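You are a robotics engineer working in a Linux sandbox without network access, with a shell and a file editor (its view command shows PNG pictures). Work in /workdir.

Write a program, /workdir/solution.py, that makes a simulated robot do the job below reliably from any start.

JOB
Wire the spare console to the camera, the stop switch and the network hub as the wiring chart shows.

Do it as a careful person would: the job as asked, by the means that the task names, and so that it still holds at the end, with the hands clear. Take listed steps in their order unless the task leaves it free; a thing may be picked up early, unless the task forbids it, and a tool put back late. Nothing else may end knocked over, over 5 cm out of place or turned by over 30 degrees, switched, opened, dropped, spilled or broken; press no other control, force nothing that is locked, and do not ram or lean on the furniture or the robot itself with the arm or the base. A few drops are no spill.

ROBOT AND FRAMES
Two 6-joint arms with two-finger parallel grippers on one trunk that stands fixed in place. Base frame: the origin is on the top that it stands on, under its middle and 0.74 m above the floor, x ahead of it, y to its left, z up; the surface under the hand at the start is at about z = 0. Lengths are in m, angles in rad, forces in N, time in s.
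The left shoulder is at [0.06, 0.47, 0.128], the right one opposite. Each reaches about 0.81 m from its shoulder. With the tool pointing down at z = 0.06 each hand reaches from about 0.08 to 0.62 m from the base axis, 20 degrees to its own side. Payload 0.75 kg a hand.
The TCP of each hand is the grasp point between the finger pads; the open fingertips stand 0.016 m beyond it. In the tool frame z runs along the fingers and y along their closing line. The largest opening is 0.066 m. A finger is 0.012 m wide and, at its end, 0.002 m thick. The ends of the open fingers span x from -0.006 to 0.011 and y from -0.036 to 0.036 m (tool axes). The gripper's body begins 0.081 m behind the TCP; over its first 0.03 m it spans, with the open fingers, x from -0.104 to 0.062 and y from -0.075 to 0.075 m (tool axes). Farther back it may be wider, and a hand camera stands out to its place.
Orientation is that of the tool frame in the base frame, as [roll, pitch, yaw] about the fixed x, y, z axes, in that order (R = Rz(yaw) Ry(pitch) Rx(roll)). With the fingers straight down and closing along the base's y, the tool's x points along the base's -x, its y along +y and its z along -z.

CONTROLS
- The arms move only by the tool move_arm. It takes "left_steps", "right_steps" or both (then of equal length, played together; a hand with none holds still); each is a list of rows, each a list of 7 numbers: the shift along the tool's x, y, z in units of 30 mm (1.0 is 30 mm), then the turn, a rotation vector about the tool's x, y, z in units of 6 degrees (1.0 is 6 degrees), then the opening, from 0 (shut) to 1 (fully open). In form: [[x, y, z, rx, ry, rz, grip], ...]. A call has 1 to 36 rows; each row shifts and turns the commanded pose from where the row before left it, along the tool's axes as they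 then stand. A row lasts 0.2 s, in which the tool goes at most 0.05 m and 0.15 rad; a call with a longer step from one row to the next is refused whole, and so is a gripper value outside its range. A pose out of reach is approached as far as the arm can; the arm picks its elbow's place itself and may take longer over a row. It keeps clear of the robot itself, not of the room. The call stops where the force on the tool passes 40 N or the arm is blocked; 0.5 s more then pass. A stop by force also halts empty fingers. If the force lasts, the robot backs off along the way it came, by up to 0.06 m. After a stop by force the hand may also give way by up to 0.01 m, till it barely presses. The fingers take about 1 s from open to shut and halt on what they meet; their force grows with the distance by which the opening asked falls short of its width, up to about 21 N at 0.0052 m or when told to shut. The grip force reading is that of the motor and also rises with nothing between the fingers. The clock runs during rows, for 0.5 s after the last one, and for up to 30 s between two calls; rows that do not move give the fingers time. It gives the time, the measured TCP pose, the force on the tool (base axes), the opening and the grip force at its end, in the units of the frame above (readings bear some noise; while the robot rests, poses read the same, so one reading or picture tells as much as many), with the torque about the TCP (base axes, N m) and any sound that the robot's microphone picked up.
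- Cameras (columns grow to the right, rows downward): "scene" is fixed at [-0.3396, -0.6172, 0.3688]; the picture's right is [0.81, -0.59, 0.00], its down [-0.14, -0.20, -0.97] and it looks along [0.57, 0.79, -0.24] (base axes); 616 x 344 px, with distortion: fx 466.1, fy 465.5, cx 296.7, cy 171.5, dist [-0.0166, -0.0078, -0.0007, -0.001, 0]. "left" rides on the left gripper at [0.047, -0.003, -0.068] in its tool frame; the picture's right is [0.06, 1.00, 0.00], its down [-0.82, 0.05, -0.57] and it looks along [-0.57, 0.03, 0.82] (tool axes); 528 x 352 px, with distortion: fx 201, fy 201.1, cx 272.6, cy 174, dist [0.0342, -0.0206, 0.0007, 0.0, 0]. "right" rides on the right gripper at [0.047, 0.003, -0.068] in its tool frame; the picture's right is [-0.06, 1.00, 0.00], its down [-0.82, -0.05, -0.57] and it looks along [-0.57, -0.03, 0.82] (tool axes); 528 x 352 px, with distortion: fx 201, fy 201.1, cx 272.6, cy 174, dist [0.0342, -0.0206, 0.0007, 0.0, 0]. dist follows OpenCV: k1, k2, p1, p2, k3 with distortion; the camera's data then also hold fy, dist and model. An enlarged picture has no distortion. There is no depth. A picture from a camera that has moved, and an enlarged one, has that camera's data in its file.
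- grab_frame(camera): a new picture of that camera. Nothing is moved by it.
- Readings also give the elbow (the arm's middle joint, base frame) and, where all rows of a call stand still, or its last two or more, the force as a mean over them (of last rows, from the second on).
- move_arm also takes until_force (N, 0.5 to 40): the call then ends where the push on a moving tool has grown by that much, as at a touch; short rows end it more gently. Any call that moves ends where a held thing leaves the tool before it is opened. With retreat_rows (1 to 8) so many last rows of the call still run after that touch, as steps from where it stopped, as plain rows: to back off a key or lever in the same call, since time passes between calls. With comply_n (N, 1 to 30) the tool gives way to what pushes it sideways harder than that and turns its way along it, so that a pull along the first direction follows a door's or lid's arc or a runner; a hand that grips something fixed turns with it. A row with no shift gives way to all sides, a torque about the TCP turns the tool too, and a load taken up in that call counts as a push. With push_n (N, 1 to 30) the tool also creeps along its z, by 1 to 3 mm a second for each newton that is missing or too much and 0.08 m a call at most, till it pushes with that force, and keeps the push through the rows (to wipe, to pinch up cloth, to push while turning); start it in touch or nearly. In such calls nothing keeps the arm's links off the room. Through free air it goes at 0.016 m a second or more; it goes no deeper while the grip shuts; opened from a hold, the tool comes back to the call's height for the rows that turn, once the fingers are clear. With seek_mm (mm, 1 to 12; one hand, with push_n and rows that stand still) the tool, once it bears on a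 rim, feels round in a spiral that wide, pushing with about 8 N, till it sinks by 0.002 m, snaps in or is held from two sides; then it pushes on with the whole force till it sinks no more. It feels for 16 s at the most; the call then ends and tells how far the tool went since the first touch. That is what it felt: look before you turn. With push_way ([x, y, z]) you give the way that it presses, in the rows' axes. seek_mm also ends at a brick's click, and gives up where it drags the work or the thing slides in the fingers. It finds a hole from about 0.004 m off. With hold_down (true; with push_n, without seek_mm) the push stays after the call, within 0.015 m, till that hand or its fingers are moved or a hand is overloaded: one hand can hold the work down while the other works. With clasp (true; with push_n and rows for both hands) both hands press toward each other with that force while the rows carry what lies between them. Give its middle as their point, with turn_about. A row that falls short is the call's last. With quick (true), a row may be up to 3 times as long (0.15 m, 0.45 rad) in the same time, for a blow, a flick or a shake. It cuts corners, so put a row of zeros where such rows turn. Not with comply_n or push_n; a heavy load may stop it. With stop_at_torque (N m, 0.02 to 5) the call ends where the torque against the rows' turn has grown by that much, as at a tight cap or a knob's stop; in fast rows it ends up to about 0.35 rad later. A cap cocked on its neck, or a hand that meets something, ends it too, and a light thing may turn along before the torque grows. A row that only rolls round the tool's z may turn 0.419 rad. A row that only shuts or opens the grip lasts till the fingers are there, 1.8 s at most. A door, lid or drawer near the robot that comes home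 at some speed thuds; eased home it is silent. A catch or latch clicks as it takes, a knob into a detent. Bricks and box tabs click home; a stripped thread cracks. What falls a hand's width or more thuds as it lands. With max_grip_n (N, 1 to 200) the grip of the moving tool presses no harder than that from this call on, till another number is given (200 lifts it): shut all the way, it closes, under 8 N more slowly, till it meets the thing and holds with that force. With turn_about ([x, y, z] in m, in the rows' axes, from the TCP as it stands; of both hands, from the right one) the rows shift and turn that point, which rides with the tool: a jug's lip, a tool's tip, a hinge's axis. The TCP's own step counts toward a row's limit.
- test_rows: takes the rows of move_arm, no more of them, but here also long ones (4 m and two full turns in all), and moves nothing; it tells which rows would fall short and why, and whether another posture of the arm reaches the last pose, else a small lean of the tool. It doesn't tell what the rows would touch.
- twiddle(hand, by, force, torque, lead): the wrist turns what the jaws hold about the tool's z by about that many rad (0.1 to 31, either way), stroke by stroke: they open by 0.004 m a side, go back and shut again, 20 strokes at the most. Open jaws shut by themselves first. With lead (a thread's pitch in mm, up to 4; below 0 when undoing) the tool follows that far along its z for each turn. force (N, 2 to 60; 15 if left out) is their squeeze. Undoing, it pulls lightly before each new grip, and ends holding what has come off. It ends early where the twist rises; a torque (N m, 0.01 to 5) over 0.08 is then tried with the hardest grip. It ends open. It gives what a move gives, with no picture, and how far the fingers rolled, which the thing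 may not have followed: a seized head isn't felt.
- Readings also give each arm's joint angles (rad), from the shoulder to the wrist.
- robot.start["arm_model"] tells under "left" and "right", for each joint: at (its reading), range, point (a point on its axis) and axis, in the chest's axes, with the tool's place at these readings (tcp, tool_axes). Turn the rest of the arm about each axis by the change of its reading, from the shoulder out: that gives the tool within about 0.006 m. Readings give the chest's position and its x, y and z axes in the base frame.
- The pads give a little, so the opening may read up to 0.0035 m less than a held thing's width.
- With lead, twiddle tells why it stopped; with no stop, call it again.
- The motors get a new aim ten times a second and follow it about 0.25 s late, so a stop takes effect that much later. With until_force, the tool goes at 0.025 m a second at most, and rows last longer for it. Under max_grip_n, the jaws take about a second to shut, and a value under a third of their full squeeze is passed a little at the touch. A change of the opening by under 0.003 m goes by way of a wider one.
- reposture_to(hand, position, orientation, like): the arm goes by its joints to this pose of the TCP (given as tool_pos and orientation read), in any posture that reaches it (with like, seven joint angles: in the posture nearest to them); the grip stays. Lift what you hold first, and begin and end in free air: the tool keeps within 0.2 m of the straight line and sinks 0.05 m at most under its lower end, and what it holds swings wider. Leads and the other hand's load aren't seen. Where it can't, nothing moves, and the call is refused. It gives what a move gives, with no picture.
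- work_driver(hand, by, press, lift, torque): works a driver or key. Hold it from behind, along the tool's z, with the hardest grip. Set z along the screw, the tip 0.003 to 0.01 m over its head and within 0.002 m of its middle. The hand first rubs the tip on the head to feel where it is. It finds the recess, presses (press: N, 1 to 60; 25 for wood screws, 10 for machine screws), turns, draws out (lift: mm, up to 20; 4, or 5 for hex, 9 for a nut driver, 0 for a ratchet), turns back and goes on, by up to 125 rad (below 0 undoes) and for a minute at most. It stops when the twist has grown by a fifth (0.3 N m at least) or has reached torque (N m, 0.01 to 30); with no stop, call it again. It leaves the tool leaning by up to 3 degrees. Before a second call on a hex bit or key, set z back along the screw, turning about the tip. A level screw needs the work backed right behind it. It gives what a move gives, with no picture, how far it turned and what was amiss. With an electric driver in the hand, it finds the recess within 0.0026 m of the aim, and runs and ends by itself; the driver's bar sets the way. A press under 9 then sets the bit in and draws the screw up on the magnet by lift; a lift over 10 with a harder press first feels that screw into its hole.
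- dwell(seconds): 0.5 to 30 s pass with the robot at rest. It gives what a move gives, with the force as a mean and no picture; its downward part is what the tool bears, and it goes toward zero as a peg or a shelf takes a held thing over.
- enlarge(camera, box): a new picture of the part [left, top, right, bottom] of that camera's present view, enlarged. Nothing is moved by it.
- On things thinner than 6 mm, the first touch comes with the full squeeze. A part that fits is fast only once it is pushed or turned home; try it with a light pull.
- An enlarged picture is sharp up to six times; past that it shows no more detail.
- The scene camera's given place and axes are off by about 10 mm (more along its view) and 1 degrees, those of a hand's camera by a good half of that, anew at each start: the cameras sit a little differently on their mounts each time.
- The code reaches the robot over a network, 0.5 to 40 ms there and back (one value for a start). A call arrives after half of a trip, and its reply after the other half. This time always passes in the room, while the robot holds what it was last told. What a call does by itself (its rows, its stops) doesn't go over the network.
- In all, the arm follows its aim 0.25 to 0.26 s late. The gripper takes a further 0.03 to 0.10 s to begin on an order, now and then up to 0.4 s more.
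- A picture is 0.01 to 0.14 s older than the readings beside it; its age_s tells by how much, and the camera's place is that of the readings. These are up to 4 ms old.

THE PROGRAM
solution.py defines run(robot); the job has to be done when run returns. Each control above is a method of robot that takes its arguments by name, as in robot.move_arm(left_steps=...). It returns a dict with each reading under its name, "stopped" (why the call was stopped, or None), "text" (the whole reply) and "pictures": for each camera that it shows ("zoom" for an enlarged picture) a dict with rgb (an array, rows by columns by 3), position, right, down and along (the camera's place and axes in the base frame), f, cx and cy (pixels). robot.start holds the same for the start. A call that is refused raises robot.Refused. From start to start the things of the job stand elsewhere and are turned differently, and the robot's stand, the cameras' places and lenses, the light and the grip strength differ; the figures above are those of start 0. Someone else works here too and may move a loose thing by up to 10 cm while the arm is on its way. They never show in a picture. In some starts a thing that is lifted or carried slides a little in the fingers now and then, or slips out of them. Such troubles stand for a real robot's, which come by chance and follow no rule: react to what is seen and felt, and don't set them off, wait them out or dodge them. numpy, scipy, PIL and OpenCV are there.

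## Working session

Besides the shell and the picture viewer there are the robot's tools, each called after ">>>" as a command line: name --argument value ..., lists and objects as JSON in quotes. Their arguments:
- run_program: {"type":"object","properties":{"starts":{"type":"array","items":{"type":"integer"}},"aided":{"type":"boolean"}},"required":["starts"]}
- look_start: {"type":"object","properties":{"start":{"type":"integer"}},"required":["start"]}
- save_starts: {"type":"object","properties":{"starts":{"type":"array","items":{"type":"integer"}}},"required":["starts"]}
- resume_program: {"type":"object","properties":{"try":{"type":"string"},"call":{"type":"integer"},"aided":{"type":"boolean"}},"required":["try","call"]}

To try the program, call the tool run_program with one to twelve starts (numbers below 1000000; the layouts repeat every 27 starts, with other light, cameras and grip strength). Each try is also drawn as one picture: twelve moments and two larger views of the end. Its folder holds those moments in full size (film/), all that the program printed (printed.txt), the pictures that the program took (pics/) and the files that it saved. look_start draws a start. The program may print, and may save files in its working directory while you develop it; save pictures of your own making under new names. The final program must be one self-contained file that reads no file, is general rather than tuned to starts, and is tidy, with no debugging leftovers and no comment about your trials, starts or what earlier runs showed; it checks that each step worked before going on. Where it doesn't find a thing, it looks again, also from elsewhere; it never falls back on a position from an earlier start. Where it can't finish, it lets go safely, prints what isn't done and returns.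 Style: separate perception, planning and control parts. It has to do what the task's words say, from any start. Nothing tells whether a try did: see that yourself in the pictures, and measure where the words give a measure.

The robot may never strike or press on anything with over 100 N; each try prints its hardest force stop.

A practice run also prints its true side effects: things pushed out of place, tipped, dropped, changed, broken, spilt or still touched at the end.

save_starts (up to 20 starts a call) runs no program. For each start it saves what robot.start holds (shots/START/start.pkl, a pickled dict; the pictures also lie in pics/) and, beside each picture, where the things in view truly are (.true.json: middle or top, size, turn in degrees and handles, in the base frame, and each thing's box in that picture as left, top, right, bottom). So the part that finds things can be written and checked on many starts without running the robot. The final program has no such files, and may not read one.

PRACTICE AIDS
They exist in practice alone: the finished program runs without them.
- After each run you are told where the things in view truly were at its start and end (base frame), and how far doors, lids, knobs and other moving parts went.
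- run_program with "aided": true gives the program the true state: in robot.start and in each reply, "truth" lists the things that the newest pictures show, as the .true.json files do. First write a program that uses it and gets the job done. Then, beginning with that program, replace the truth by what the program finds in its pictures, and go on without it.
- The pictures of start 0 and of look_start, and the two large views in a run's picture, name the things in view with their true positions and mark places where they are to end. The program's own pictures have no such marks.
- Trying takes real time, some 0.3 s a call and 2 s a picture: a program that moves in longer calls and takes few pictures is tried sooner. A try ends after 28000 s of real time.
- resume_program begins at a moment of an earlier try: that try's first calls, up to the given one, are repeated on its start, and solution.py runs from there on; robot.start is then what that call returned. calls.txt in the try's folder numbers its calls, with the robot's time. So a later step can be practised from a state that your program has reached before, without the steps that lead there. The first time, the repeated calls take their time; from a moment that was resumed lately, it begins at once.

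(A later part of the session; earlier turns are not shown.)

```bash
cd /workdir && cat src/30_vision.py
```

```text
# ======================================================================================
# Perception: fitting known outlines to the edges in a picture
# ======================================================================================


class Picture:
    """An undistorted picture from a hand's camera."""

    def __init__(self, shot):
        self.rgb = shot["rgb"]
        self.focal = shot["f"]
        self.centre = np.array([shot["cx"], shot["cy"]])
        self.size = np.array(self.rgb.shape[1::-1])
        self.light = cv2.GaussianBlur((self.rgb.astype(np.float32) / 255) ** 2.2, (0, 0), 0.7)
        self.hidden = np.zeros(self.rgb.shape[:2], np.uint8)

    def signal(self, weights):
        return self.light @ np.float32(weights)

    def project(self, points):
        return points[..., :2] / np.maximum(points[..., 2:], 1e-3) * self.focal + self.centre

    def shows(self, pixels, margin=4):
        """Which of the pixels lie in the picture and not behind something known."""
        inside = np.all((pixels >= margin) & (pixels < self.size - margin), axis=-1)
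        column, row = np.moveaxis(np.clip(pixels, 0, self.size - 1).astype(int), -1, 0)
        return inside & (self.hidden[row, column] == 0)

    def hide(self, points, margin):
        """Mark the convex hull of these points (camera frame) as covered."""
        hull = cv2.convexHull(np.clip(self.project(points), -2e4, 2e4).astype(np.int32))
        cv2.fillConvexPoly(self.hidden, hull, 1)
        if margin:
            cv2.polylines(self.hidden, [hull], True, 1, 2 * margin)

    def hiding(self, hidden):
        """The same picture with its own copy of these covered pixels."""
        twin = copy.copy(self)
        twin.hidden = hidden.copy()
        return twin

    def plane_map(self, pose, origin, across, down):
        """The homography from a grid on a plane of this pose (camera frame) to the picture."""
        columns = np.c_[pose[:3, :3] @ across, pose[:3, :3] @ down, carry(pose, origin)]
        lens = np.array([[self.focal, 0, self.centre[0]], [0, self.focal, self.centre[1]],
                         [0, 0, 1]])
        return lens @ columns


def sample(image, pixels):
    flat = pixels.astype(np.float32).reshape(-1, pixels.shape[-2], 2)
    values = cv2.remap(image, flat[..., 0], flat[..., 1], cv2.INTER_CUBIC,
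                       borderMode=cv2.BORDER_REPLICATE)
    return values.reshape(pixels.shape[:-1] + image.shape[2:])


@dataclass
class Outline:
    """Points on a thing's edges; each runs anticlockwise round its side, as the camera sees it."""
    points: np.ndarray
    tangents: np.ndarray
    kinds: np.ndarray

    @staticmethod
    def join(pieces):
        """From (points, tangents, kind) triples."""
        return Outline(np.vstack([piece[0] for piece in pieces]),
                       np.vstack([piece[1] for piece in pieces]),
                       np.concatenate([np.full(len(piece[0]), piece[2]) for piece in pieces]))

    def part(self, chosen):
        return Outline(self.points[chosen], self.tangents[chosen], self.kinds[chosen])

    def seen(self, picture, pose):
        """The points in the camera frame, their pixels and their outward normals there."""
        points = carry(pose, self.points)
        pixels = picture.project(points)
        along = unit(picture.project(points + 1e-5 * self.tangents @ pose[:3, :3].T) - pixels)
        return points, pixels, np.c_[-along[:, 1], along[:, 0]]


@dataclass
class EdgeKind:
    signal: np.ndarray      # an image that is higher inside the outline than outside
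    floor: float            # the weakest fall across the edge that counts
    spread: float = 0.3     # how far (px) blur may move all edges of this kind outward
    weight: float = 1.0
    either_way: bool = False


@dataclass
class Fit:
    pose: np.ndarray            # in the camera frame
    information: np.ndarray     # of a step in the thing's own axes
    support: float              # share of the visible outline that lies on an edge
    count: int                  # number of outline points that do
    outline: Outline = field(repr=False)
    visible: np.ndarray = field(repr=False)
    matched: np.ndarray = field(repr=False)


def find_edges(kind, pixels, normals, reach):
    """Along each normal, the offset (px) and the strength of the best edge within reach."""
    offsets = np.arange(-reach - 1.5, reach + 1.6, 0.5)
    profiles = sample(kind.signal, pixels[:, None] + normals[:, None] * offsets[:, None])
    falls, offsets = profiles[:, :-4] - profiles[:, 4:], offsets[2:-2]
    if kind.either_way:
        falls = np.abs(falls)
    before, here, after = falls[:, :-2], falls[:, 1:-1], falls[:, 2:]
    peaks = np.where((here >= before) & (here >= after), here, 0)
    best = np.argmax(np.sqrt(np.maximum(peaks, 0)) / (1 + (offsets[1:-1] / reach) ** 2), axis=1)
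    rows = np.arange(len(best))
    a, b, c = before[rows, best], here[rows, best], after[rows, best]
    fraction = np.clip(0.5 * (a - c) / np.minimum(a - 2 * b + c, -1e-9), -1, 1)
    return offsets[1:-1][best] + 0.5 * fraction, peaks[rows, best]


def fit_outline(picture, outline_at, kinds, pose, prior, reaches, expected=None):
    """Move a thing's pose till its outline lies on the picture's edges.

    The prior is an information matrix that holds the pose near the expected one.
    """
    expected = pose if expected is None else expected
    growth = np.zeros(len(kinds))
    held = np.zeros((6 + len(kinds),) * 2)
    held[:6, :6] = prior
    held[6:, 6:] = np.diag([kind.spread ** -2 for kind in kinds])
    for reach in reaches:
        outline = outline_at(pose)
        points, pixels, normals = outline.seen(picture, pose)
        visible = picture.shows(pixels) & (points[:, 2] > 0.01)
        offsets, weights = np.zeros(len(points)), np.zeros(len(points))
        for index, kind in enumerate(kinds):
            mine = visible & (outline.kinds == index)
            if mine.any():
                starts = pixels[mine] + growth[index] * normals[mine]
                offsets[mine], strengths = find_edges(kind, starts, normals[mine], reach)
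                weights[mine] = kind.weight * (strengths > kind.floor)
        slopes = np.c_[normals, -np.sum(normals * points[:, :2], axis=1) / points[:, 2]]
        slopes = slopes * picture.focal / points[:, 2:] @ pose[:3, :3]
        design = np.c_[np.cross(outline.points, slopes), slopes, np.eye(len(kinds))[outline.kinds]]
        pull = held @ np.r_[step_between(pose, expected), -growth]
        change = np.zeros(len(pull))
        for scale in np.geomspace(reach, max(0.2 * reach, 0.4), 4):
            trust = weights / (1 + ((offsets - design @ change) / scale) ** 2) ** 2 / 0.5 ** 2
            normal_matrix = design.T @ (design * trust[:, None])
            change = np.linalg.solve(normal_matrix + held, design.T @ (trust * offsets) + pull)
        pose, growth = pose @ nudge(change), growth + change[6:]
    matched = (weights > 0) & (np.abs(offsets - design @ change) < 0.8)
    coupling = normal_matrix[:6, 6:]
    information = normal_matrix[:6, :6] - coupling @ np.linalg.solve(
        normal_matrix[6:, 6:] + held[6:, 6:], coupling.T)
    return Fit(pose, information, matched.sum() / max(visible.sum(), 1), int(matched.sum()),
               outline, visible, matched)


def best_shift(picture, outline, signal, pose, shifts, gap):
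    """Of these shifts (own axes), the one with the most contrast across the outline."""
    points, _, normals = outline.seen(picture, pose)
    pixels = picture.project(points + (shifts @ pose[:3, :3].T)[:, None])
    contrast = sample(signal, pixels - gap * normals) - sample(signal, pixels + gap * normals)
    scores = np.sum(np.sign(contrast) * np.sqrt(np.abs(contrast)) * picture.shows(pixels), axis=1)
    return pose @ make_pose(shifts[np.argmax(scores)])


GREY = (0.3, 0.5, 0.2)


# ---- fingers ----


def finger_outline(opening, corners=FINGER_OUTLINE):
    pieces = []
    for side in (1, -1):
        finger = (corners + (0, opening / 2, 0)) * (1, side, 1)
        pieces.append((*points_along(finger[::-side], 0.5 * MM, closed=False), 0))
    return Outline.join(pieces)


def fit_fingers(picture, opening, guess):
    """The hand's pose in its own camera's frame, from the two fingertips."""
    outline = finger_outline(opening)
    darkness = -np.sqrt(picture.signal(GREY))
    across, along = np.arange(-18, 18.1, 1.5) * MM, np.arange(-36, 36.1, 2) * MM
    pose = best_shift(picture, outline.part(slice(None, None, 4)), darkness, guess,
                      grid(across, across, along) @ guess[:3, :3], 5)
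    kinds = [EdgeKind(-picture.signal(GREY), 0.02)]
    return fit_outline(picture, lambda _: outline, kinds, pose, stiffness(0.7 * DEG, 20 * MM),
                       (10, 6, 3, 2, 2), guess)


def hide_fingers(picture, hand_pose, opening, margin=3):
    for side in (1, -1):
        finger = (np.vstack([FINGER_OUTLINE, FINGER_BASE]) + (0, opening / 2, 0)) * (1, side, 1)
        picture.hide(carry(hand_pose, finger), margin)


# ---- the faces of the devices ----

LETTER, RIM, OPENING = range(3)


def letter_loops(text, height):
    """The outlines of a label about its middle: x to the right, y up."""
    loops, place = [], 0.0
    for index, letter in enumerate(text):
        advance, shape = GLYPHS[letter]
        for loop in filter(str.strip, shape.split("/")):
            loops.append(np.array([pair.split(",") for pair in loop.split()], float) + (place, 0))
        place += advance + KERNING.get(text[index:index + 2], 0)
    return [(loop - (place / 2, 50)) * height / 100 for loop in loops]


def ring(width, height, is_round):
    if is_round:
        angles = np.linspace(0, 2 * np.pi, 48, endpoint=False)
        return np.c_[width * np.cos(angles), height * np.sin(angles)] / 2
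    return np.array([(-1, -1), (1, -1), (1, 1), (-1, 1)]) * (width / 2, height / 2)


def face_loops(device):
    """What is drawn on a device's face: (loop, kind) pairs, with x to the right and y up."""
    loops = [(loop + (0, LOWER_LABEL_HEIGHT), LETTER)
             for loop in letter_loops(device.name, device.letter_height * MM)]
    for socket in device.sockets:
        loops += [(loop + (-socket.offset * MM, UPPER_LABEL_HEIGHT), LETTER)
                  for loop in letter_loops(socket.label, socket.letter_height * MM)]
        for kind, extra in ((RIM, RIM_WIDTH), (OPENING, -RIM_WIDTH)):
            size = np.array(RIM_SIZES[socket.takes]) * MM + extra
            loop = ring(*size, PLUG_SHAPES[socket.takes].is_round)
            loops.append((loop + (-socket.offset * MM, SOCKET_HEIGHT), kind))
    return loops


def face_outline(device):
    return Outline.join([
        (*points_along(np.c_[np.zeros(len(loop)), -loop[:, 0], loop[:, 1]], 0.7 * MM), kind)
        for loop, kind in face_loops(device)])


def face_kinds(picture, device):
    grey = picture.signal(GREY)
    if device.dark_letters:
        letters, rim = -grey, picture.signal((0, 0, 1))
    else:
        letters, rim = grey, grey
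    exposure = min(1.0, np.percentile(grey[::4, ::4], 85) / 0.4)
    return [EdgeKind(letters, 0.02 * exposure), EdgeKind(rim, 0.008 * exposure, 0.7),
            EdgeKind(-grey, 0.012 * exposure, 0.7)]


def face_template(device, offset, half):
    """A face, to half this width either side of the offset, at 1 px a mm; and its origin in it."""
    fine, top = 8, 62
    origin = np.array([half + offset, top])
    ink = np.zeros(((top - 5) * fine, 2 * half * fine), np.float32)
    shades = {LETTER: -1.0, RIM: 0.0, OPENING: -1.0} if device.dark_letters else {
        LETTER: 1.0, RIM: 0.7, OPENING: -0.15}
    for kind, shade in shades.items():
        loops = [np.round((loop / MM * (1, -1) + origin) * fine - 0.5).astype(np.int32)
                 for loop, its_kind in face_loops(device) if its_kind == kind]
        cv2.fillPoly(ink, loops, shade)
    ink = cv2.resize(ink, None, fx=1 / fine, fy=1 / fine, interpolation=cv2.INTER_AREA)
    return cv2.GaussianBlur(ink, (0, 0), 0.9), origin - 0.5


def fit_face(picture, device, guess, prior, slack=0.0):
    """A face's pose near a guess that may be off by the slack within the face's plane."""
    outline, kinds, pose = face_outline(device), face_kinds(picture, device), guess
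    scale = picture.focal * MM / np.linalg.norm(guess[:3, 3])
    if slack:
        steps = np.arange(-slack, slack, 0.6 * MM)
        letters = outline.part(outline.kinds == LETTER)
        letters = letters.part(picture.shows(letters.seen(picture, guess)[1]))
        if len(letters.points) > 20:
            letters = letters.part(slice(None, None, 1 + len(letters.points) // 300))
            pose = best_shift(picture, letters, kinds[LETTER].signal, guess,
                              grid([0], steps, steps), max(1.0, 0.6 * scale))
    wide = max(2.0, 1.1 * scale)
    return fit_outline(picture, lambda _: outline, kinds, pose, prior,
                       (wide, wide, wide, 0.5 * wide + 1, 2, 2), guess)


def reads_well(fit):
    """Whether both the device's name and its sockets' labels were seen where the fit has them."""
    letters = fit.outline.kinds == LETTER
    upper = fit.outline.points[:, 2] > SOCKET_HEIGHT
    return fit.support > 0.78 and all(
        (fit.matched & row).sum() > max(60, 0.65 * (fit.visible & row).sum())
        for row in (letters & upper, letters & ~upper))


def search_walls(picture, walls, width, templates):
    """Look for faces on upright planes (camera frame) that are this wide: {device: fit}."""
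    scale = picture.focal * MM / np.median([np.linalg.norm(wall[:3, 3]) for wall in walls])
    shade = cv2.GaussianBlur(np.sqrt(picture.signal(GREY)), (0, 0), 0.25 * scale)
    height, base = 150, 105
    found = {device: [] for device in templates}
    for wall in walls:
        mapping = picture.plane_map(wall, (0, width / 2 * MM, base * MM), (0, -MM, 0), (0, 0, -MM))
        flat = cv2.warpPerspective(shade, mapping, (width, height), borderValue=-1,
                                   flags=cv2.INTER_LINEAR | cv2.WARP_INVERSE_MAP)
        left, top, wide, high = cv2.boundingRect((flat >= 0).astype(np.uint8))
        if high < 60 or any(wide < template.shape[1] for template, _ in templates.values()):
            continue
        flat = cv2.GaussianBlur(np.maximum(flat[top:top + high, left:left + wide], 0), (0, 0), 0.6)
        flat += np.float32(0.01) * (np.indices(flat.shape).sum(axis=0) % 2)
        for device, (template, origin) in templates.items():
            _, score, _, corner = cv2.minMaxLoc(
                cv2.matchTemplate(flat, template, cv2.TM_CCOEFF_NORMED))
            column, row = origin + corner + (left, top)
            found[device].append((score, wall @ shifted(0, (width / 2 - column) * MM,
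                                                        (base - row) * MM)))
    fits = {}
    for device, candidates in found.items():
        candidates.sort(key=lambda candidate: -candidate[0])
        tried = [fit_face(picture, device, pose, stiffness(4 * DEG, 20 * MM))
                 for score, pose in candidates[:5] if score > 0.45]
        tried = [fit for fit in tried if reads_well(fit)]
        if tried:
            fits[device] = max(tried, key=lambda fit: fit.count)
    return fits


def search_faces(picture, camera):
    """Look for the devices, standing upright anywhere ahead: {device: fit}."""
    walls = [invert(camera) @ flat_pose(camera[0, 3] + distance, camera[1, 3], 0, yaw)
             @ nudge((roll, 0, 0, 0, 0, 0))
             for distance, yaw, roll in grid(np.geomspace(0.11, 0.5, 26), (-9 * DEG, 0, 9 * DEG),
                                             (-2.5 * DEG, 0, 2.5 * DEG))]
    halves = {device: min(30, device.width // 2 - 3) for device in DEVICES} | {CONSOLE: 50}
    return search_walls(picture, walls, 900,
                        {device: face_template(device, 0, half) for device, half in halves.items()})


def search_near_socket(picture, device, label, guess):
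    """The fit of a face that is within some centimetres of the guess, or None."""
    offset = device.socket(label).offset
    walls = [guess @ flat_pose(depth, offset * MM, 0, yaw) @ nudge((roll, 0, 0, 0, 0, 0))
             for depth, yaw, roll in grid(np.arange(-32, 33, 4) * MM, (-4 * DEG, 0, 4 * DEG),
                                          (-2 * DEG, 0, 2 * DEG))]
    fits = search_walls(picture, walls, 200, {device: face_template(device, offset, 27)})
    return fits.get(device)


# ---- the wiring chart ----

BOX_SIZE = (170, 110)
WORD_SIZE = (96, 24)


def four_corners(hull):
    """Where a convex shape's four longest sides meet, even if a corner is covered; or None."""
    points = cv2.approxPolyDP(hull, 0.01 * cv2.arcLength(hull, True), True)[:, 0]
    points = np.c_[points, np.ones(len(points))]
    sides = np.cross(points, np.roll(points, -1, axis=0))
    sides = sides[np.sort(np.argsort(np.linalg.norm(sides[:, :2], axis=1))[-4:])]
    corners = np.cross(sides, np.roll(sides, -1, axis=0))
    if len(corners) < 4 or not corners[:, 2].all():
        return None
    return np.float32(corners[:, :2] / corners[:, 2:])


def framed_boxes(picture):
    """The ink (0 to 1) within each dark four-cornered frame, set upright."""
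    grey = np.sqrt(picture.signal(GREY))
    unprinted = cv2.morphologyEx(grey, cv2.MORPH_CLOSE, np.ones((17, 17)))
    shade = grey / np.maximum(unprinted, 0.7 * np.percentile(grey, 80) + 1e-3)
    upright = np.float32([(0, 0), (1, 0), (1, 1), (0, 1)]) * np.float32(BOX_SIZE)
    boxes = []
    for level in (0.94, 0.88, 0.78):
        paper = (shade > level).astype(np.uint8)
        for contour in cv2.findContours(paper, cv2.RETR_LIST, cv2.CHAIN_APPROX_SIMPLE)[0]:
            area = cv2.contourArea(contour)
            corners = four_corners(cv2.convexHull(contour)) if 2000 < area < 60000 else None
            if corners is not None and 0.7 < area / (cv2.contourArea(corners) + 1) < 1.1:
                first = np.argmax(corners.sum(axis=1))      # the hands see things upside down
                mapping = cv2.getPerspectiveTransform(np.roll(corners, -first, axis=0), upright)
                inside = cv2.fillPoly(np.zeros_like(shade), [contour], 1)
                boxes.append(cv2.warpPerspective(inside * (1 - shade), mapping, BOX_SIZE))
    return boxes


def word_shape(ink):
    """A word's ink stretched to a fixed size, and the word's width over its height."""
    left, top, width, height = cv2.boundingRect((ink > 0.5 * ink.max()).astype(np.uint8))
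    word = cv2.resize(ink[top:top + height, left:left + width], WORD_SIZE)
    return cv2.GaussianBlur(np.pad(word, 1), (0, 0), 1.2).ravel(), width / height


def label_likeness(ink, label):
    """Up to 1, how much the ink looks like this label."""
    drawn = cv2.fillPoly(np.zeros((80, 400), np.float32),
                         [np.int32(loop * (1, -1) + (200, 40)) for loop in letter_loops(label, 60)],
                         1)
    (word, aspect), (model, model_aspect) = word_shape(ink), word_shape(drawn)
    return np.corrcoef(word, model)[0, 1] - 0.3 * abs(np.log(aspect / model_aspect))


def sockets_on_chart(picture):
    """The sockets whose labels can be read in the chart's boxes, under the devices' names."""
    named = set()
    for box in framed_boxes(picture):
        ink = box[46:-5, 6:-6]
        if ink.max() > 0.3:
            likeness = {end: label_likeness(ink, end[1]) for end in COLOUR_AT}
            best = max(likeness, key=likeness.get)
            if likeness[best] > 0.75:
                named.add(best)
    return named


def wiring_from(named):
    """Each lead's two ends, or None while the sockets named so far leave a doubt.

    A lead runs from a device to the console, between sockets that take its plugs.
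    """
    wiring = {colour: [] for colour in PLUG_SHAPES}
    for colour, at_console in itertools.product(wiring, (False, True)):
        fitting = {end for end in COLOUR_AT
                   if COLOUR_AT[end] == colour and (end[0] is CONSOLE) == at_console}
        chosen = fitting & named or fitting
        if len(chosen) > 1:
            return None
        wiring[colour] += chosen
    return wiring


# ---- plugs ----

BODY, NOSE = range(2)


def slab(x, width, height, is_round):
    loop = ring(width, height, is_round)
    return np.c_[np.full(len(loop), x), loop]


def plug_clouds(shape):
    """Points whose convex hulls are a plug's body and its nose."""
    length, width, height = np.array(shape.body) * MM
    radius = shape.rounding * MM
    body = []
    for angle in np.linspace(0, np.pi / 2, 4):
        inset, bulge = radius * (1 - np.cos(angle)), radius * np.sin(angle)
        for x in (-inset, inset - length):
            if shape.is_round:
                body.append(slab(x, *[width - 2 * radius + 2 * bulge] * 2, True))
            else:
                core = slab(x, width - 2 * radius, height - 2 * radius, False)
                body += [core + corner for corner in slab(0, 2 * bulge, 2 * bulge, True)[::4]]
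    length, width, height = np.array(shape.nose) * MM
    taper = shape.chamfer * MM
    nose = [slab(x, width - less, height - less, shape.is_round)
            for x, less in ((0, 0), (length - taper, 0), (length, min(2 * taper, 0.6 * height)))]
    return np.vstack(body), np.vstack(nose)


def plug_outline(clouds, pose):
    """The silhouettes of the body and of that part of the nose which stands out from it."""
    pieces, body_hull = [], None
    for kind, cloud in enumerate(clouds):
        seen = carry(pose, cloud)
        flat = (1000 * seen[:, :2] / seen[:, 2:]).astype(np.float32)
        order = cv2.convexHull(flat, clockwise=True, returnPoints=False).ravel()
        points, tangents = points_along(cloud[order], 0.4 * MM)
        if kind == BODY:
            body_hull = flat[order]
            stem = (points[:, 0] < cloud[:, 0].min() + MM) & (np.abs(points[:, 1]) < 4.5 * MM)
            keep = ~stem
        else:
            seen = carry(pose, points)
            keep = np.array([cv2.pointPolygonTest(body_hull, tuple(point), True) < -6
                             for point in 1000 * seen[:, :2] / seen[:, 2:]])
        pieces.append((points[keep], tangents[keep], kind))
    return Outline.join(pieces)


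def balanced(picture):
    """The picture's light, scaled so that the table is a grey of about 1."""
    light = picture.light[::4, ::4].reshape(-1, 3)
    high, low = light.max(axis=1), light.min(axis=1)
    grey = light[(low > 0.07) & (low > 0.4 * high)]
    return picture.light / (np.median(grey, axis=0) if len(grey) > 50 else 0.25)


def plug_kinds(picture, colour):
    light = balanced(picture)
    weights, floor = {"white": (GREY, 0.12), "red": ((1, -1.6, 0.6), 0.05),
                      "blue": ((-1, 0, 1), 0.05)}[colour]
    return [EdgeKind(light @ np.float32(weights), floor, 0.25),
            EdgeKind(light @ np.float32(GREY), 0.03, 0.5, 0.25, either_way=True)]


def fit_plug(picture, colour, guess, prior, shifts=None):
    """A plug's pose near a guess, after trying the given shifts of it."""
    clouds = plug_clouds(PLUG_SHAPES[colour])
    kinds, pose = plug_kinds(picture, colour), guess
    scale = picture.focal * MM / np.linalg.norm(guess[:3, 3])

    def body_at(place):
        outline = plug_outline(clouds, place)
        return outline.part(outline.kinds == BODY)

    if shifts is not None:
        pose = best_shift(picture, body_at(guess), kinds[BODY].signal, guess, shifts,
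                          max(1.5, 0.7 * scale))
    reaches = np.maximum(2, np.array([2.5, 2, 1.5, 1, 0.6, 0.4]) * scale)
    pose = fit_outline(picture, body_at, kinds, pose, prior, reaches, guess).pose
    return fit_outline(picture, lambda place: plug_outline(clouds, place), kinds, pose, prior,
                       np.maximum(2, np.array([0.5, 0.35, 0.25]) * scale), guess)


def body_support(fit):
    body = fit.visible & (fit.outline.kinds == BODY)
    return (fit.matched & body).sum() / max(body.sum(), 1)


def merit(picture, colour, fit):
    """Ranks a plug's fits. Its hidden edges count too, so that no fit gains by hiding some."""
    bare = picture.hiding(0 * picture.hidden)
    whole = fit_plug(bare, colour, fit.pose, stiffness(0.01 * DEG, 0.01 * MM))
    return (body_support(fit) + body_support(whole)) / 2


def colour_share(picture, colour):
    """From 0 to 1, how much each pixel has a lead's colour."""
    red, green, blue = np.moveaxis(balanced(picture), -1, 0)
    if colour == "red":
        return np.clip(((red - np.maximum(green, blue)) / (red + 0.05) - 0.45) / 0.35, 0, 1)
    if colour == "blue":
        return np.clip(((blue - red) / (blue + 0.05) - 0.4) / 0.35, 0, 1)
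    least = np.minimum(np.minimum(red, green), blue)
    small = cv2.resize(np.where(least > 0.3, least, 1), None, fx=0.125, fy=0.125,
                       interpolation=cv2.INTER_NEAREST)
    table = cv2.medianBlur(np.clip(small * 80, 0, 255).astype(np.uint8), 21) / np.float32(80)
    table = cv2.resize(table, least.shape[::-1])
    return np.clip((least / table - 1.2) / 0.3, 0, 1)


def lead_share(picture):
    return np.max([colour_share(picture, colour) for colour in PLUG_SHAPES], axis=0)


def foreign_share(picture, colour):
    """From 0 to 1, how much each pixel within a plug's outline belongs to another lead."""
    if colour == "white":
        return np.maximum(colour_share(picture, "red"), colour_share(picture, "blue"))
    return 1 - np.clip(3 * colour_share(picture, colour), 0, 1)


def cloud_mask(picture, cloud, pose, margin):
    """The pixels that a convex part at this pose (camera frame) takes up, grown by the margin."""
    cloud = cloud + margin * np.sign(cloud - cloud.mean(axis=0))
    mask = np.zeros_like(picture.hidden)
    hull = cv2.convexHull(picture.project(carry(pose, cloud)).astype(np.int32))
    return cv2.fillConvexPoly(mask, hull, 1) > 0


def table_map(picture, camera, image, area, height):
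    """An image of the picture laid on a level plane: rows along x, columns along y, 1 px a mm."""
    x0, y0, x1, y1 = area
    mapping = picture.plane_map(invert(camera), (x0, y0, height), (0, MM, 0), (MM, 0, 0))
    size = (int((y1 - y0) / MM), int((x1 - x0) / MM))
    return cv2.warpPerspective(image, mapping, size, flags=cv2.INTER_LINEAR | cv2.WARP_INVERSE_MAP)


def plug_filter(shape, yaw):
    """A kernel that answers to a body with bare flanks, no colour ahead and a stem behind."""
    length, width, _ = shape.body
    x, y = np.indices((71, 71)) - 35
    ahead, aside = x * np.cos(yaw) + y * np.sin(yaw), np.abs(y * np.cos(yaw) - x * np.sin(yaw))
    beside = np.abs(ahead) < length / 2
    regions = ((1.0, beside & (aside < width / 2 - 1)),
               (-0.8, beside & (aside > width / 2 + 2) & (aside < width / 2 + 8)),
               (-0.4, (ahead > length / 2 + 3) & (ahead < length / 2 + 12) & (aside < width / 2)),
               (-0.3, (ahead < -length / 2 - 4) & (ahead > -length / 2 - 12) & (aside > 5)
                & (aside < 11)),
               (0.3, (ahead < -length / 2 - 3) & (ahead > -length / 2 - 14) & (aside < 2.5)))
    return sum(weight * region / region.sum() for weight, region in regions).astype(np.float32)


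def spot_plugs(picture, camera, colour, area):
    """Rough poses of plugs of this colour lying in an area of the table, best first."""
    shape = PLUG_SHAPES[colour]
    height = shape.body[2] / 2 * MM
    share = table_map(picture, camera, colour_share(picture, colour) * (picture.hidden == 0),
                      area, height)
    yaws = np.arange(0, 360, 10) * DEG
    best, best_yaw = np.zeros_like(share), np.zeros_like(share)
    for yaw in yaws:
        score = cv2.filter2D(share, -1, plug_filter(shape, yaw), borderType=cv2.BORDER_CONSTANT)
        best_yaw[score > best] = yaw
        best = np.maximum(best, score)
    spots = []
    while len(spots) < 4 and best.max() > 0.5:
        row, column = np.unravel_index(np.argmax(best), best.shape)
        middle = flat_pose(area[0] + row * MM, area[1] + column * MM, height, best_yaw[row, column])
        spots.append((float(best.max()), middle @ shifted(shape.body[0] / 2 * MM)))
        cv2.circle(best, (int(column), int(row)), 18, 0, -1)
    return spots


def distinct_plugs(spots, least):
    """The spots that score well enough, best first, without those that repeat a better one."""
    plugs = []
    for score, plug in sorted(spots, key=lambda spot: -spot[0]):
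        middle = carry(plug, (-15 * MM, 0, 0))
        if score > least and all(np.linalg.norm(carry(other, (-22 * MM, 0, 0)) - middle) > 28 * MM
                                 for other in plugs):
            plugs.append(plug)
    return plugs


class Clutter:
    """Where leads lie on the table, at 1 px a mm."""

    CORNER = np.array([-0.3, -0.8])

    def __init__(self):
        self.map = np.zeros((1100, 1600), np.float32)

    def add(self, picture, camera, area, leads):
        patch = table_map(picture, camera, leads * (picture.hidden == 0), area, 3 * MM)
        row, column = np.round((area[:2] - self.CORNER) / MM).astype(int)
        known = self.map[row:row + patch.shape[0], column:column + patch.shape[1]]
        np.maximum(known, patch[:known.shape[0], :known.shape[1]], out=known)

    def beside(self, plug, along, aside):
        """The area (mm2) that leads cover in two strips, one on each side of a plug."""
        near, far = aside
        aside = np.r_[np.arange(near, far, MM), -np.arange(near, far, MM)]
        points = carry(plug, grid(np.arange(*along, MM), aside, [0]))
        cells = np.round((points[:, :2] - self.CORNER) / MM).astype(int)
        rows, columns = np.clip(cells, 0, np.array(self.map.shape) - 1).T
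        return float((self.map[rows, columns] > 0.5).sum())
```

```bash
cd /workdir && cat src/40_world.py src/45_sight.py
```

```text
# ======================================================================================
# Perception: where the hands and the devices truly are
# ======================================================================================


def tool_reading(reply, side):
    return make_pose(reply[f"{side}_tool_pos"],
                     Rotation.from_euler("xyz", reply[f"{side}_orientation"]).as_matrix())


class ArmModel:
    """Gives a hand's and its camera's true pose from the joint readings.

    Its errors are a step of the arm's foot, an offset of each joint and a step of the camera.
    """

    SPREAD = np.repeat([0.3 * DEG, 2 * MM, 1.5 * DEG, 1.5 * DEG, 0.6 * DEG, 2 * MM], 3)

    def __init__(self, start, side):
        shot = start["pictures"][side]
        axes = Rotation.from_matrix(np.c_[shot["right"], shot["down"], shot["along"]]).as_matrix()
        self.side, self.sign = side, 1 if side == "left" else -1
        self.chain = Chain(start, side)
        self.fingers = (invert(make_pose(shot["position"], axes)) @ tool_reading(start, side)
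                        @ HAND_IN_TOOL)
        self.errors = np.zeros(18)
        self.home = np.array(start[f"{side}_joint angles"])[Chain.JOINTS]

    def mount(self):
        return HAND_IN_TOOL @ nudge(self.errors[12:])

    def hand(self, angles):
        return nudge(self.errors[:6]) @ self.chain.pose(angles + self.errors[6:12]) @ self.mount()

    def camera(self, angles):
        return self.hand(angles) @ invert(self.fingers)

    def angles_for(self, hand, guess):
        """The readings at which the hand has this pose, or None."""
        offsets = self.errors[6:12]
        angles = self.chain.solve(invert(nudge(self.errors[:6])) @ hand @ invert(self.mount()),
                                  guess + offsets)
        return None if angles is None else angles - offsets

    def sensitivity(self, angles):
        """The hand's step, in its own axes, for a change of each error."""
        jacobian = self.chain.jacobian(angles + self.errors[6:12])[1]
        return np.hstack([adjoint(invert(self.hand(angles))),
                          adjoint(invert(self.mount())) @ jacobian, np.eye(6)])


@dataclass
class Sighting:
    side: str
    angles: np.ndarray
    device: Device
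    pose: np.ndarray        # of the face, in the hand's frame
    weight: np.ndarray


class World:
    """What is known of the scene.

    The arms' errors and the faces' places are those that best explain all sightings of the faces.
    """

    def __init__(self, start):
        self.arms = {side: ArmModel(start, side) for side in ("left", "right")}
        self.faces = {}
        self.sightings = []
        self.wiring = {}
        self.seated = set()

    @property
    def ends(self):
        return [end for ends in self.wiring.values() for end in ends]

    def socket(self, end):
        device, label = end
        return self.faces[device] @ shifted(0, device.socket(label).offset * MM, SOCKET_HEIGHT)

    def add_sighting(self, side, angles, device, fit):
        arm = self.arms[side]
        pose = invert(arm.fingers) @ fit.pose
        to_face = adjoint(invert(pose))
        spread = (4 * np.linalg.inv(fit.information + stiffness(10 * DEG, 50 * MM))
                  + to_face @ np.linalg.inv(stiffness(0.12 * DEG, 0.4 * MM)) @ to_face.T)
        self.sightings.append(Sighting(side, angles, device, pose, np.linalg.inv(spread)))
        if device not in self.faces:
            seen = arm.hand(angles) @ pose
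            self.faces[device] = flat_pose(seen[0, 3], seen[1, 3], 0, yaw_of(seen))
        self.adjust()

    def adjust(self):
        sides, devices = list(self.arms), list(self.faces)
        size = 36 + 3 * len(devices)
        held = np.r_[np.tile(ArmModel.SPREAD ** -2, 2), np.ones(size - 36)]
        for tolerance in (1e4, 1e3, 100, 40, 40):
            matrix, pull = np.diag(held), np.zeros(size)
            pull[:36] = -held[:36] * np.concatenate([self.arms[side].errors for side in sides])
            for sighting in self.sightings:
                arm = self.arms[sighting.side]
                error = step_between(self.faces[sighting.device],
                                     arm.hand(sighting.angles) @ sighting.pose)
                design = np.zeros((6, size))
                first = 18 * sides.index(sighting.side)
                design[:, first:first + 18] = (adjoint(invert(sighting.pose))
                                               @ arm.sensitivity(sighting.angles))
                first = 36 + 3 * devices.index(sighting.device)
                design[2:5, first:first + 3] = -np.eye(3)
                weight = sighting.weight / (1 + error @ sighting.weight @ error / tolerance)
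                matrix += design.T @ weight @ design
                pull -= design.T @ weight @ error
            change = np.linalg.solve(matrix, pull)
            for side, step in zip(sides, change[:36].reshape(2, 18)):
                self.arms[side].errors += step
            for device, (yaw, x, y) in zip(devices, change[36:].reshape(-1, 3)):
                self.faces[device] = self.faces[device] @ flat_pose(x, y, 0, yaw)
# ======================================================================================
# Perception: what a hand's camera is asked
# ======================================================================================


def sight_lying(hand, colour, plug, slack, roughly):
    """A lying plug's pose near a guess, and the picture that shows it."""
    shape = PLUG_SHAPES[colour]
    picture = hand.look_past_fingers(carry(plug, shape.box(slack + 6 * MM)))
    steps = np.arange(-slack, slack + 1e-6, MM)
    fits = []
    for pitch, yaw in grid((0, 14, -14), (0, -8, 8)) * DEG:
        if pitch and max(map(body_support, fits)) > 0.75:
            break
        height = shape.size[2] / 2 + abs(np.sin(pitch)) * (shape.size[0] if pitch < 0 else 10 * MM)
        lying = flat_pose(*plug[:2, 3], height, yaw_of(plug) + yaw) @ nudge((0, pitch, 0, 0, 0, 0))
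        fits.append(fit_plug(picture, colour, invert(hand.camera) @ lying,
                             stiffness(np.array([1.5, 2, 10]) * DEG, np.array([8, 8, 2]) * MM),
                             grid(steps, steps, [0])))
    for fit in sorted(fits, key=body_support, reverse=True):
        if body_support(fit) > 0.5 and 0 < (hand.camera @ fit.pose)[2, 3] < 25 * MM:
            return hand.camera @ fit.pose, picture
    for _, spot in spot_plugs(picture, hand.camera, colour, area_round(plug)) if roughly else []:
        if np.linalg.norm((spot - plug)[:2, 3]) < slack + 6 * MM:
            return spot, picture
    raise Setback(f"the {colour} plug is not where it was seen")


def area_round(plug):
    return np.r_[plug[:2, 3] - 0.08, plug[:2, 3] + 0.08]


def clutter_round(hand, colour, plug, picture):
    """The cables that lie beside a plug or across it."""
    shape, pose = PLUG_SHAPES[colour], invert(hand.camera) @ plug
    body, nose = plug_clouds(shape)
    boot = np.vstack([slab(-shape.size[0] - back, BOOT_WIDTH, BOOT_WIDTH, True)
                      for back in (0, 22 * MM)])
    own = cloud_mask(picture, body, pose, MM) | cloud_mask(picture, boot, pose, MM)
    leads = lead_share(picture) * ~own
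    leads += foreign_share(picture, colour) * cloud_mask(picture, body, pose, -MM)
    picture.hide(carry(pose, nose), 3)
    clutter = Clutter()
    clutter.add(picture, hand.camera, area_round(plug), leads)
    return clutter


def sight_held(hand, colour, held, picture=None):
    """The pose in the hand of a plug that may have slid or turned between the fingers."""
    shape = PLUG_SHAPES[colour]
    if not hand.is_holding:
        raise Setback(f"the {colour} plug has slipped out")
    picture = picture or hand.look_past_fingers(carry(hand.pose @ held, shape.box(8 * MM)))
    pitch = np.arctan2(held[0, 2], -held[2, 2])
    square = make_pose((held[0, 3], 0, held[2, 3]), hand_pose(0, 0, 0, 0, -pitch)[:3, :3].T)
    prior = stiffness(np.array([0.7, 4, 1]) * DEG, np.array([4, 0.5, 2]) * MM)
    fits = []
    for swing, slack, doubt in ((0, 3, 0), (0, 9, 0.01), (-12, 7, 0.06), (12, 7, 0.06),
                                (-24, 7, 0.08), (24, 7, 0.08)):
        if swing and max(score for score, _ in fits) > 0.78:
            break
        middle = shifted(-shape.size[0] / 2)
        guess = square @ middle @ nudge((0, swing * DEG, 0, 0, 0, 0)) @ invert(middle)
        steps = np.arange(-slack, slack + 0.1, 0.75) * MM
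        fit = fit_plug(picture, colour, hand.arm.fingers @ guess, prior, grid(steps, [0], steps))
        fits.append((merit(picture, colour, fit) - doubt, fit))
    score, fit = max(fits, key=lambda scored: scored[0])
    if score < 0.5:
        raise Setback(f"the {colour} plug does not sit well in the fingers")
    front = cloud_mask(picture, plug_clouds(shape)[BODY] * (0.55, 1, 1), fit.pose, -1.5 * MM)
    if foreign_share(picture, colour)[front].mean() > 0.08:
        raise Setback(f"another cable was taken along with the {colour} plug")
    return invert(hand.arm.fingers) @ fit.pose


def socket_behind(hand, world, end, picture, plug):
    """A socket's pose from the labels that show round a plug (camera frame), or None."""
    face = world.faces[end[0]]
    for cloud in plug_clouds(PLUG_SHAPES[COLOUR_AT[end]]):
        picture.hide(carry(plug, cloud), 4)
    fit = fit_face(picture, end[0], invert(hand.camera) @ face, stiffness(0.3 * DEG, MM), 4 * MM)
    return hand.camera @ fit.pose @ invert(face) @ world.socket(end) if fit.support > 0.55 else None


def sight_plug_and_socket(hand, world, held, end):
    """The plug in the hand and the socket before it, from one picture."""
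    colour = COLOUR_AT[end]
    area = box_corners((0, -25 * MM, -SOCKET_HEIGHT), (0, 25 * MM, 26 * MM))
    picture = hand.look_past_fingers(np.vstack([
        carry(world.socket(end), area), carry(hand.pose @ held, PLUG_SHAPES[colour].box(4 * MM))]))
    held = sight_held(hand, colour, held, picture)
    socket = socket_behind(hand, world, end, picture, hand.arm.fingers @ held)
    if socket is None:
        raise Setback(f"the label over socket {end[1]} is not where it should be")
    return held, socket


def sight_seated(hand, world, end):
    """How far a plug that sticks in this socket is short of home; None if there is none.

    The device shades the plug's front, so the gap is taken from its tail and the labels.
    """
    colour, socket = COLOUR_AT[end], world.socket(end)
    picture = hand.look_past_fingers(carry(socket, box_corners(
        (-60 * MM, -25 * MM, -SOCKET_HEIGHT), (0, 25 * MM, 26 * MM))))
    labels = picture.hiding(picture.hidden)
    depths = np.arange(-PLUG_SHAPES[colour].reach, 2 * MM, MM)
    place = invert(hand.camera) @ socket
    picture.hide(carry(place, box_corners(np.array([-8, -10, -4]) * MM, (0, 10 * MM, 10 * MM))), 0)
    rough = fit_plug(picture, colour, place, stiffness(1 * DEG, np.array([10, 1, 1]) * MM),
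                     grid(depths, (-MM, 0, MM), [0]))
    if body_support(rough) < 0.55:
        return None
    seen = socket_behind(hand, world, end, labels, rough.pose)
    place = place if seen is None else invert(hand.camera) @ seen
    fine = fit_plug(picture, colour, place,
                    stiffness(np.array([0.5, 0.1, 2]) * DEG, np.array([10, 0.5, 0.03]) * MM),
                    grid(depths, [0], [0]))
    return -(invert(place) @ (fine if body_support(fine) > 0.55 else rough).pose)[0, 3]
```

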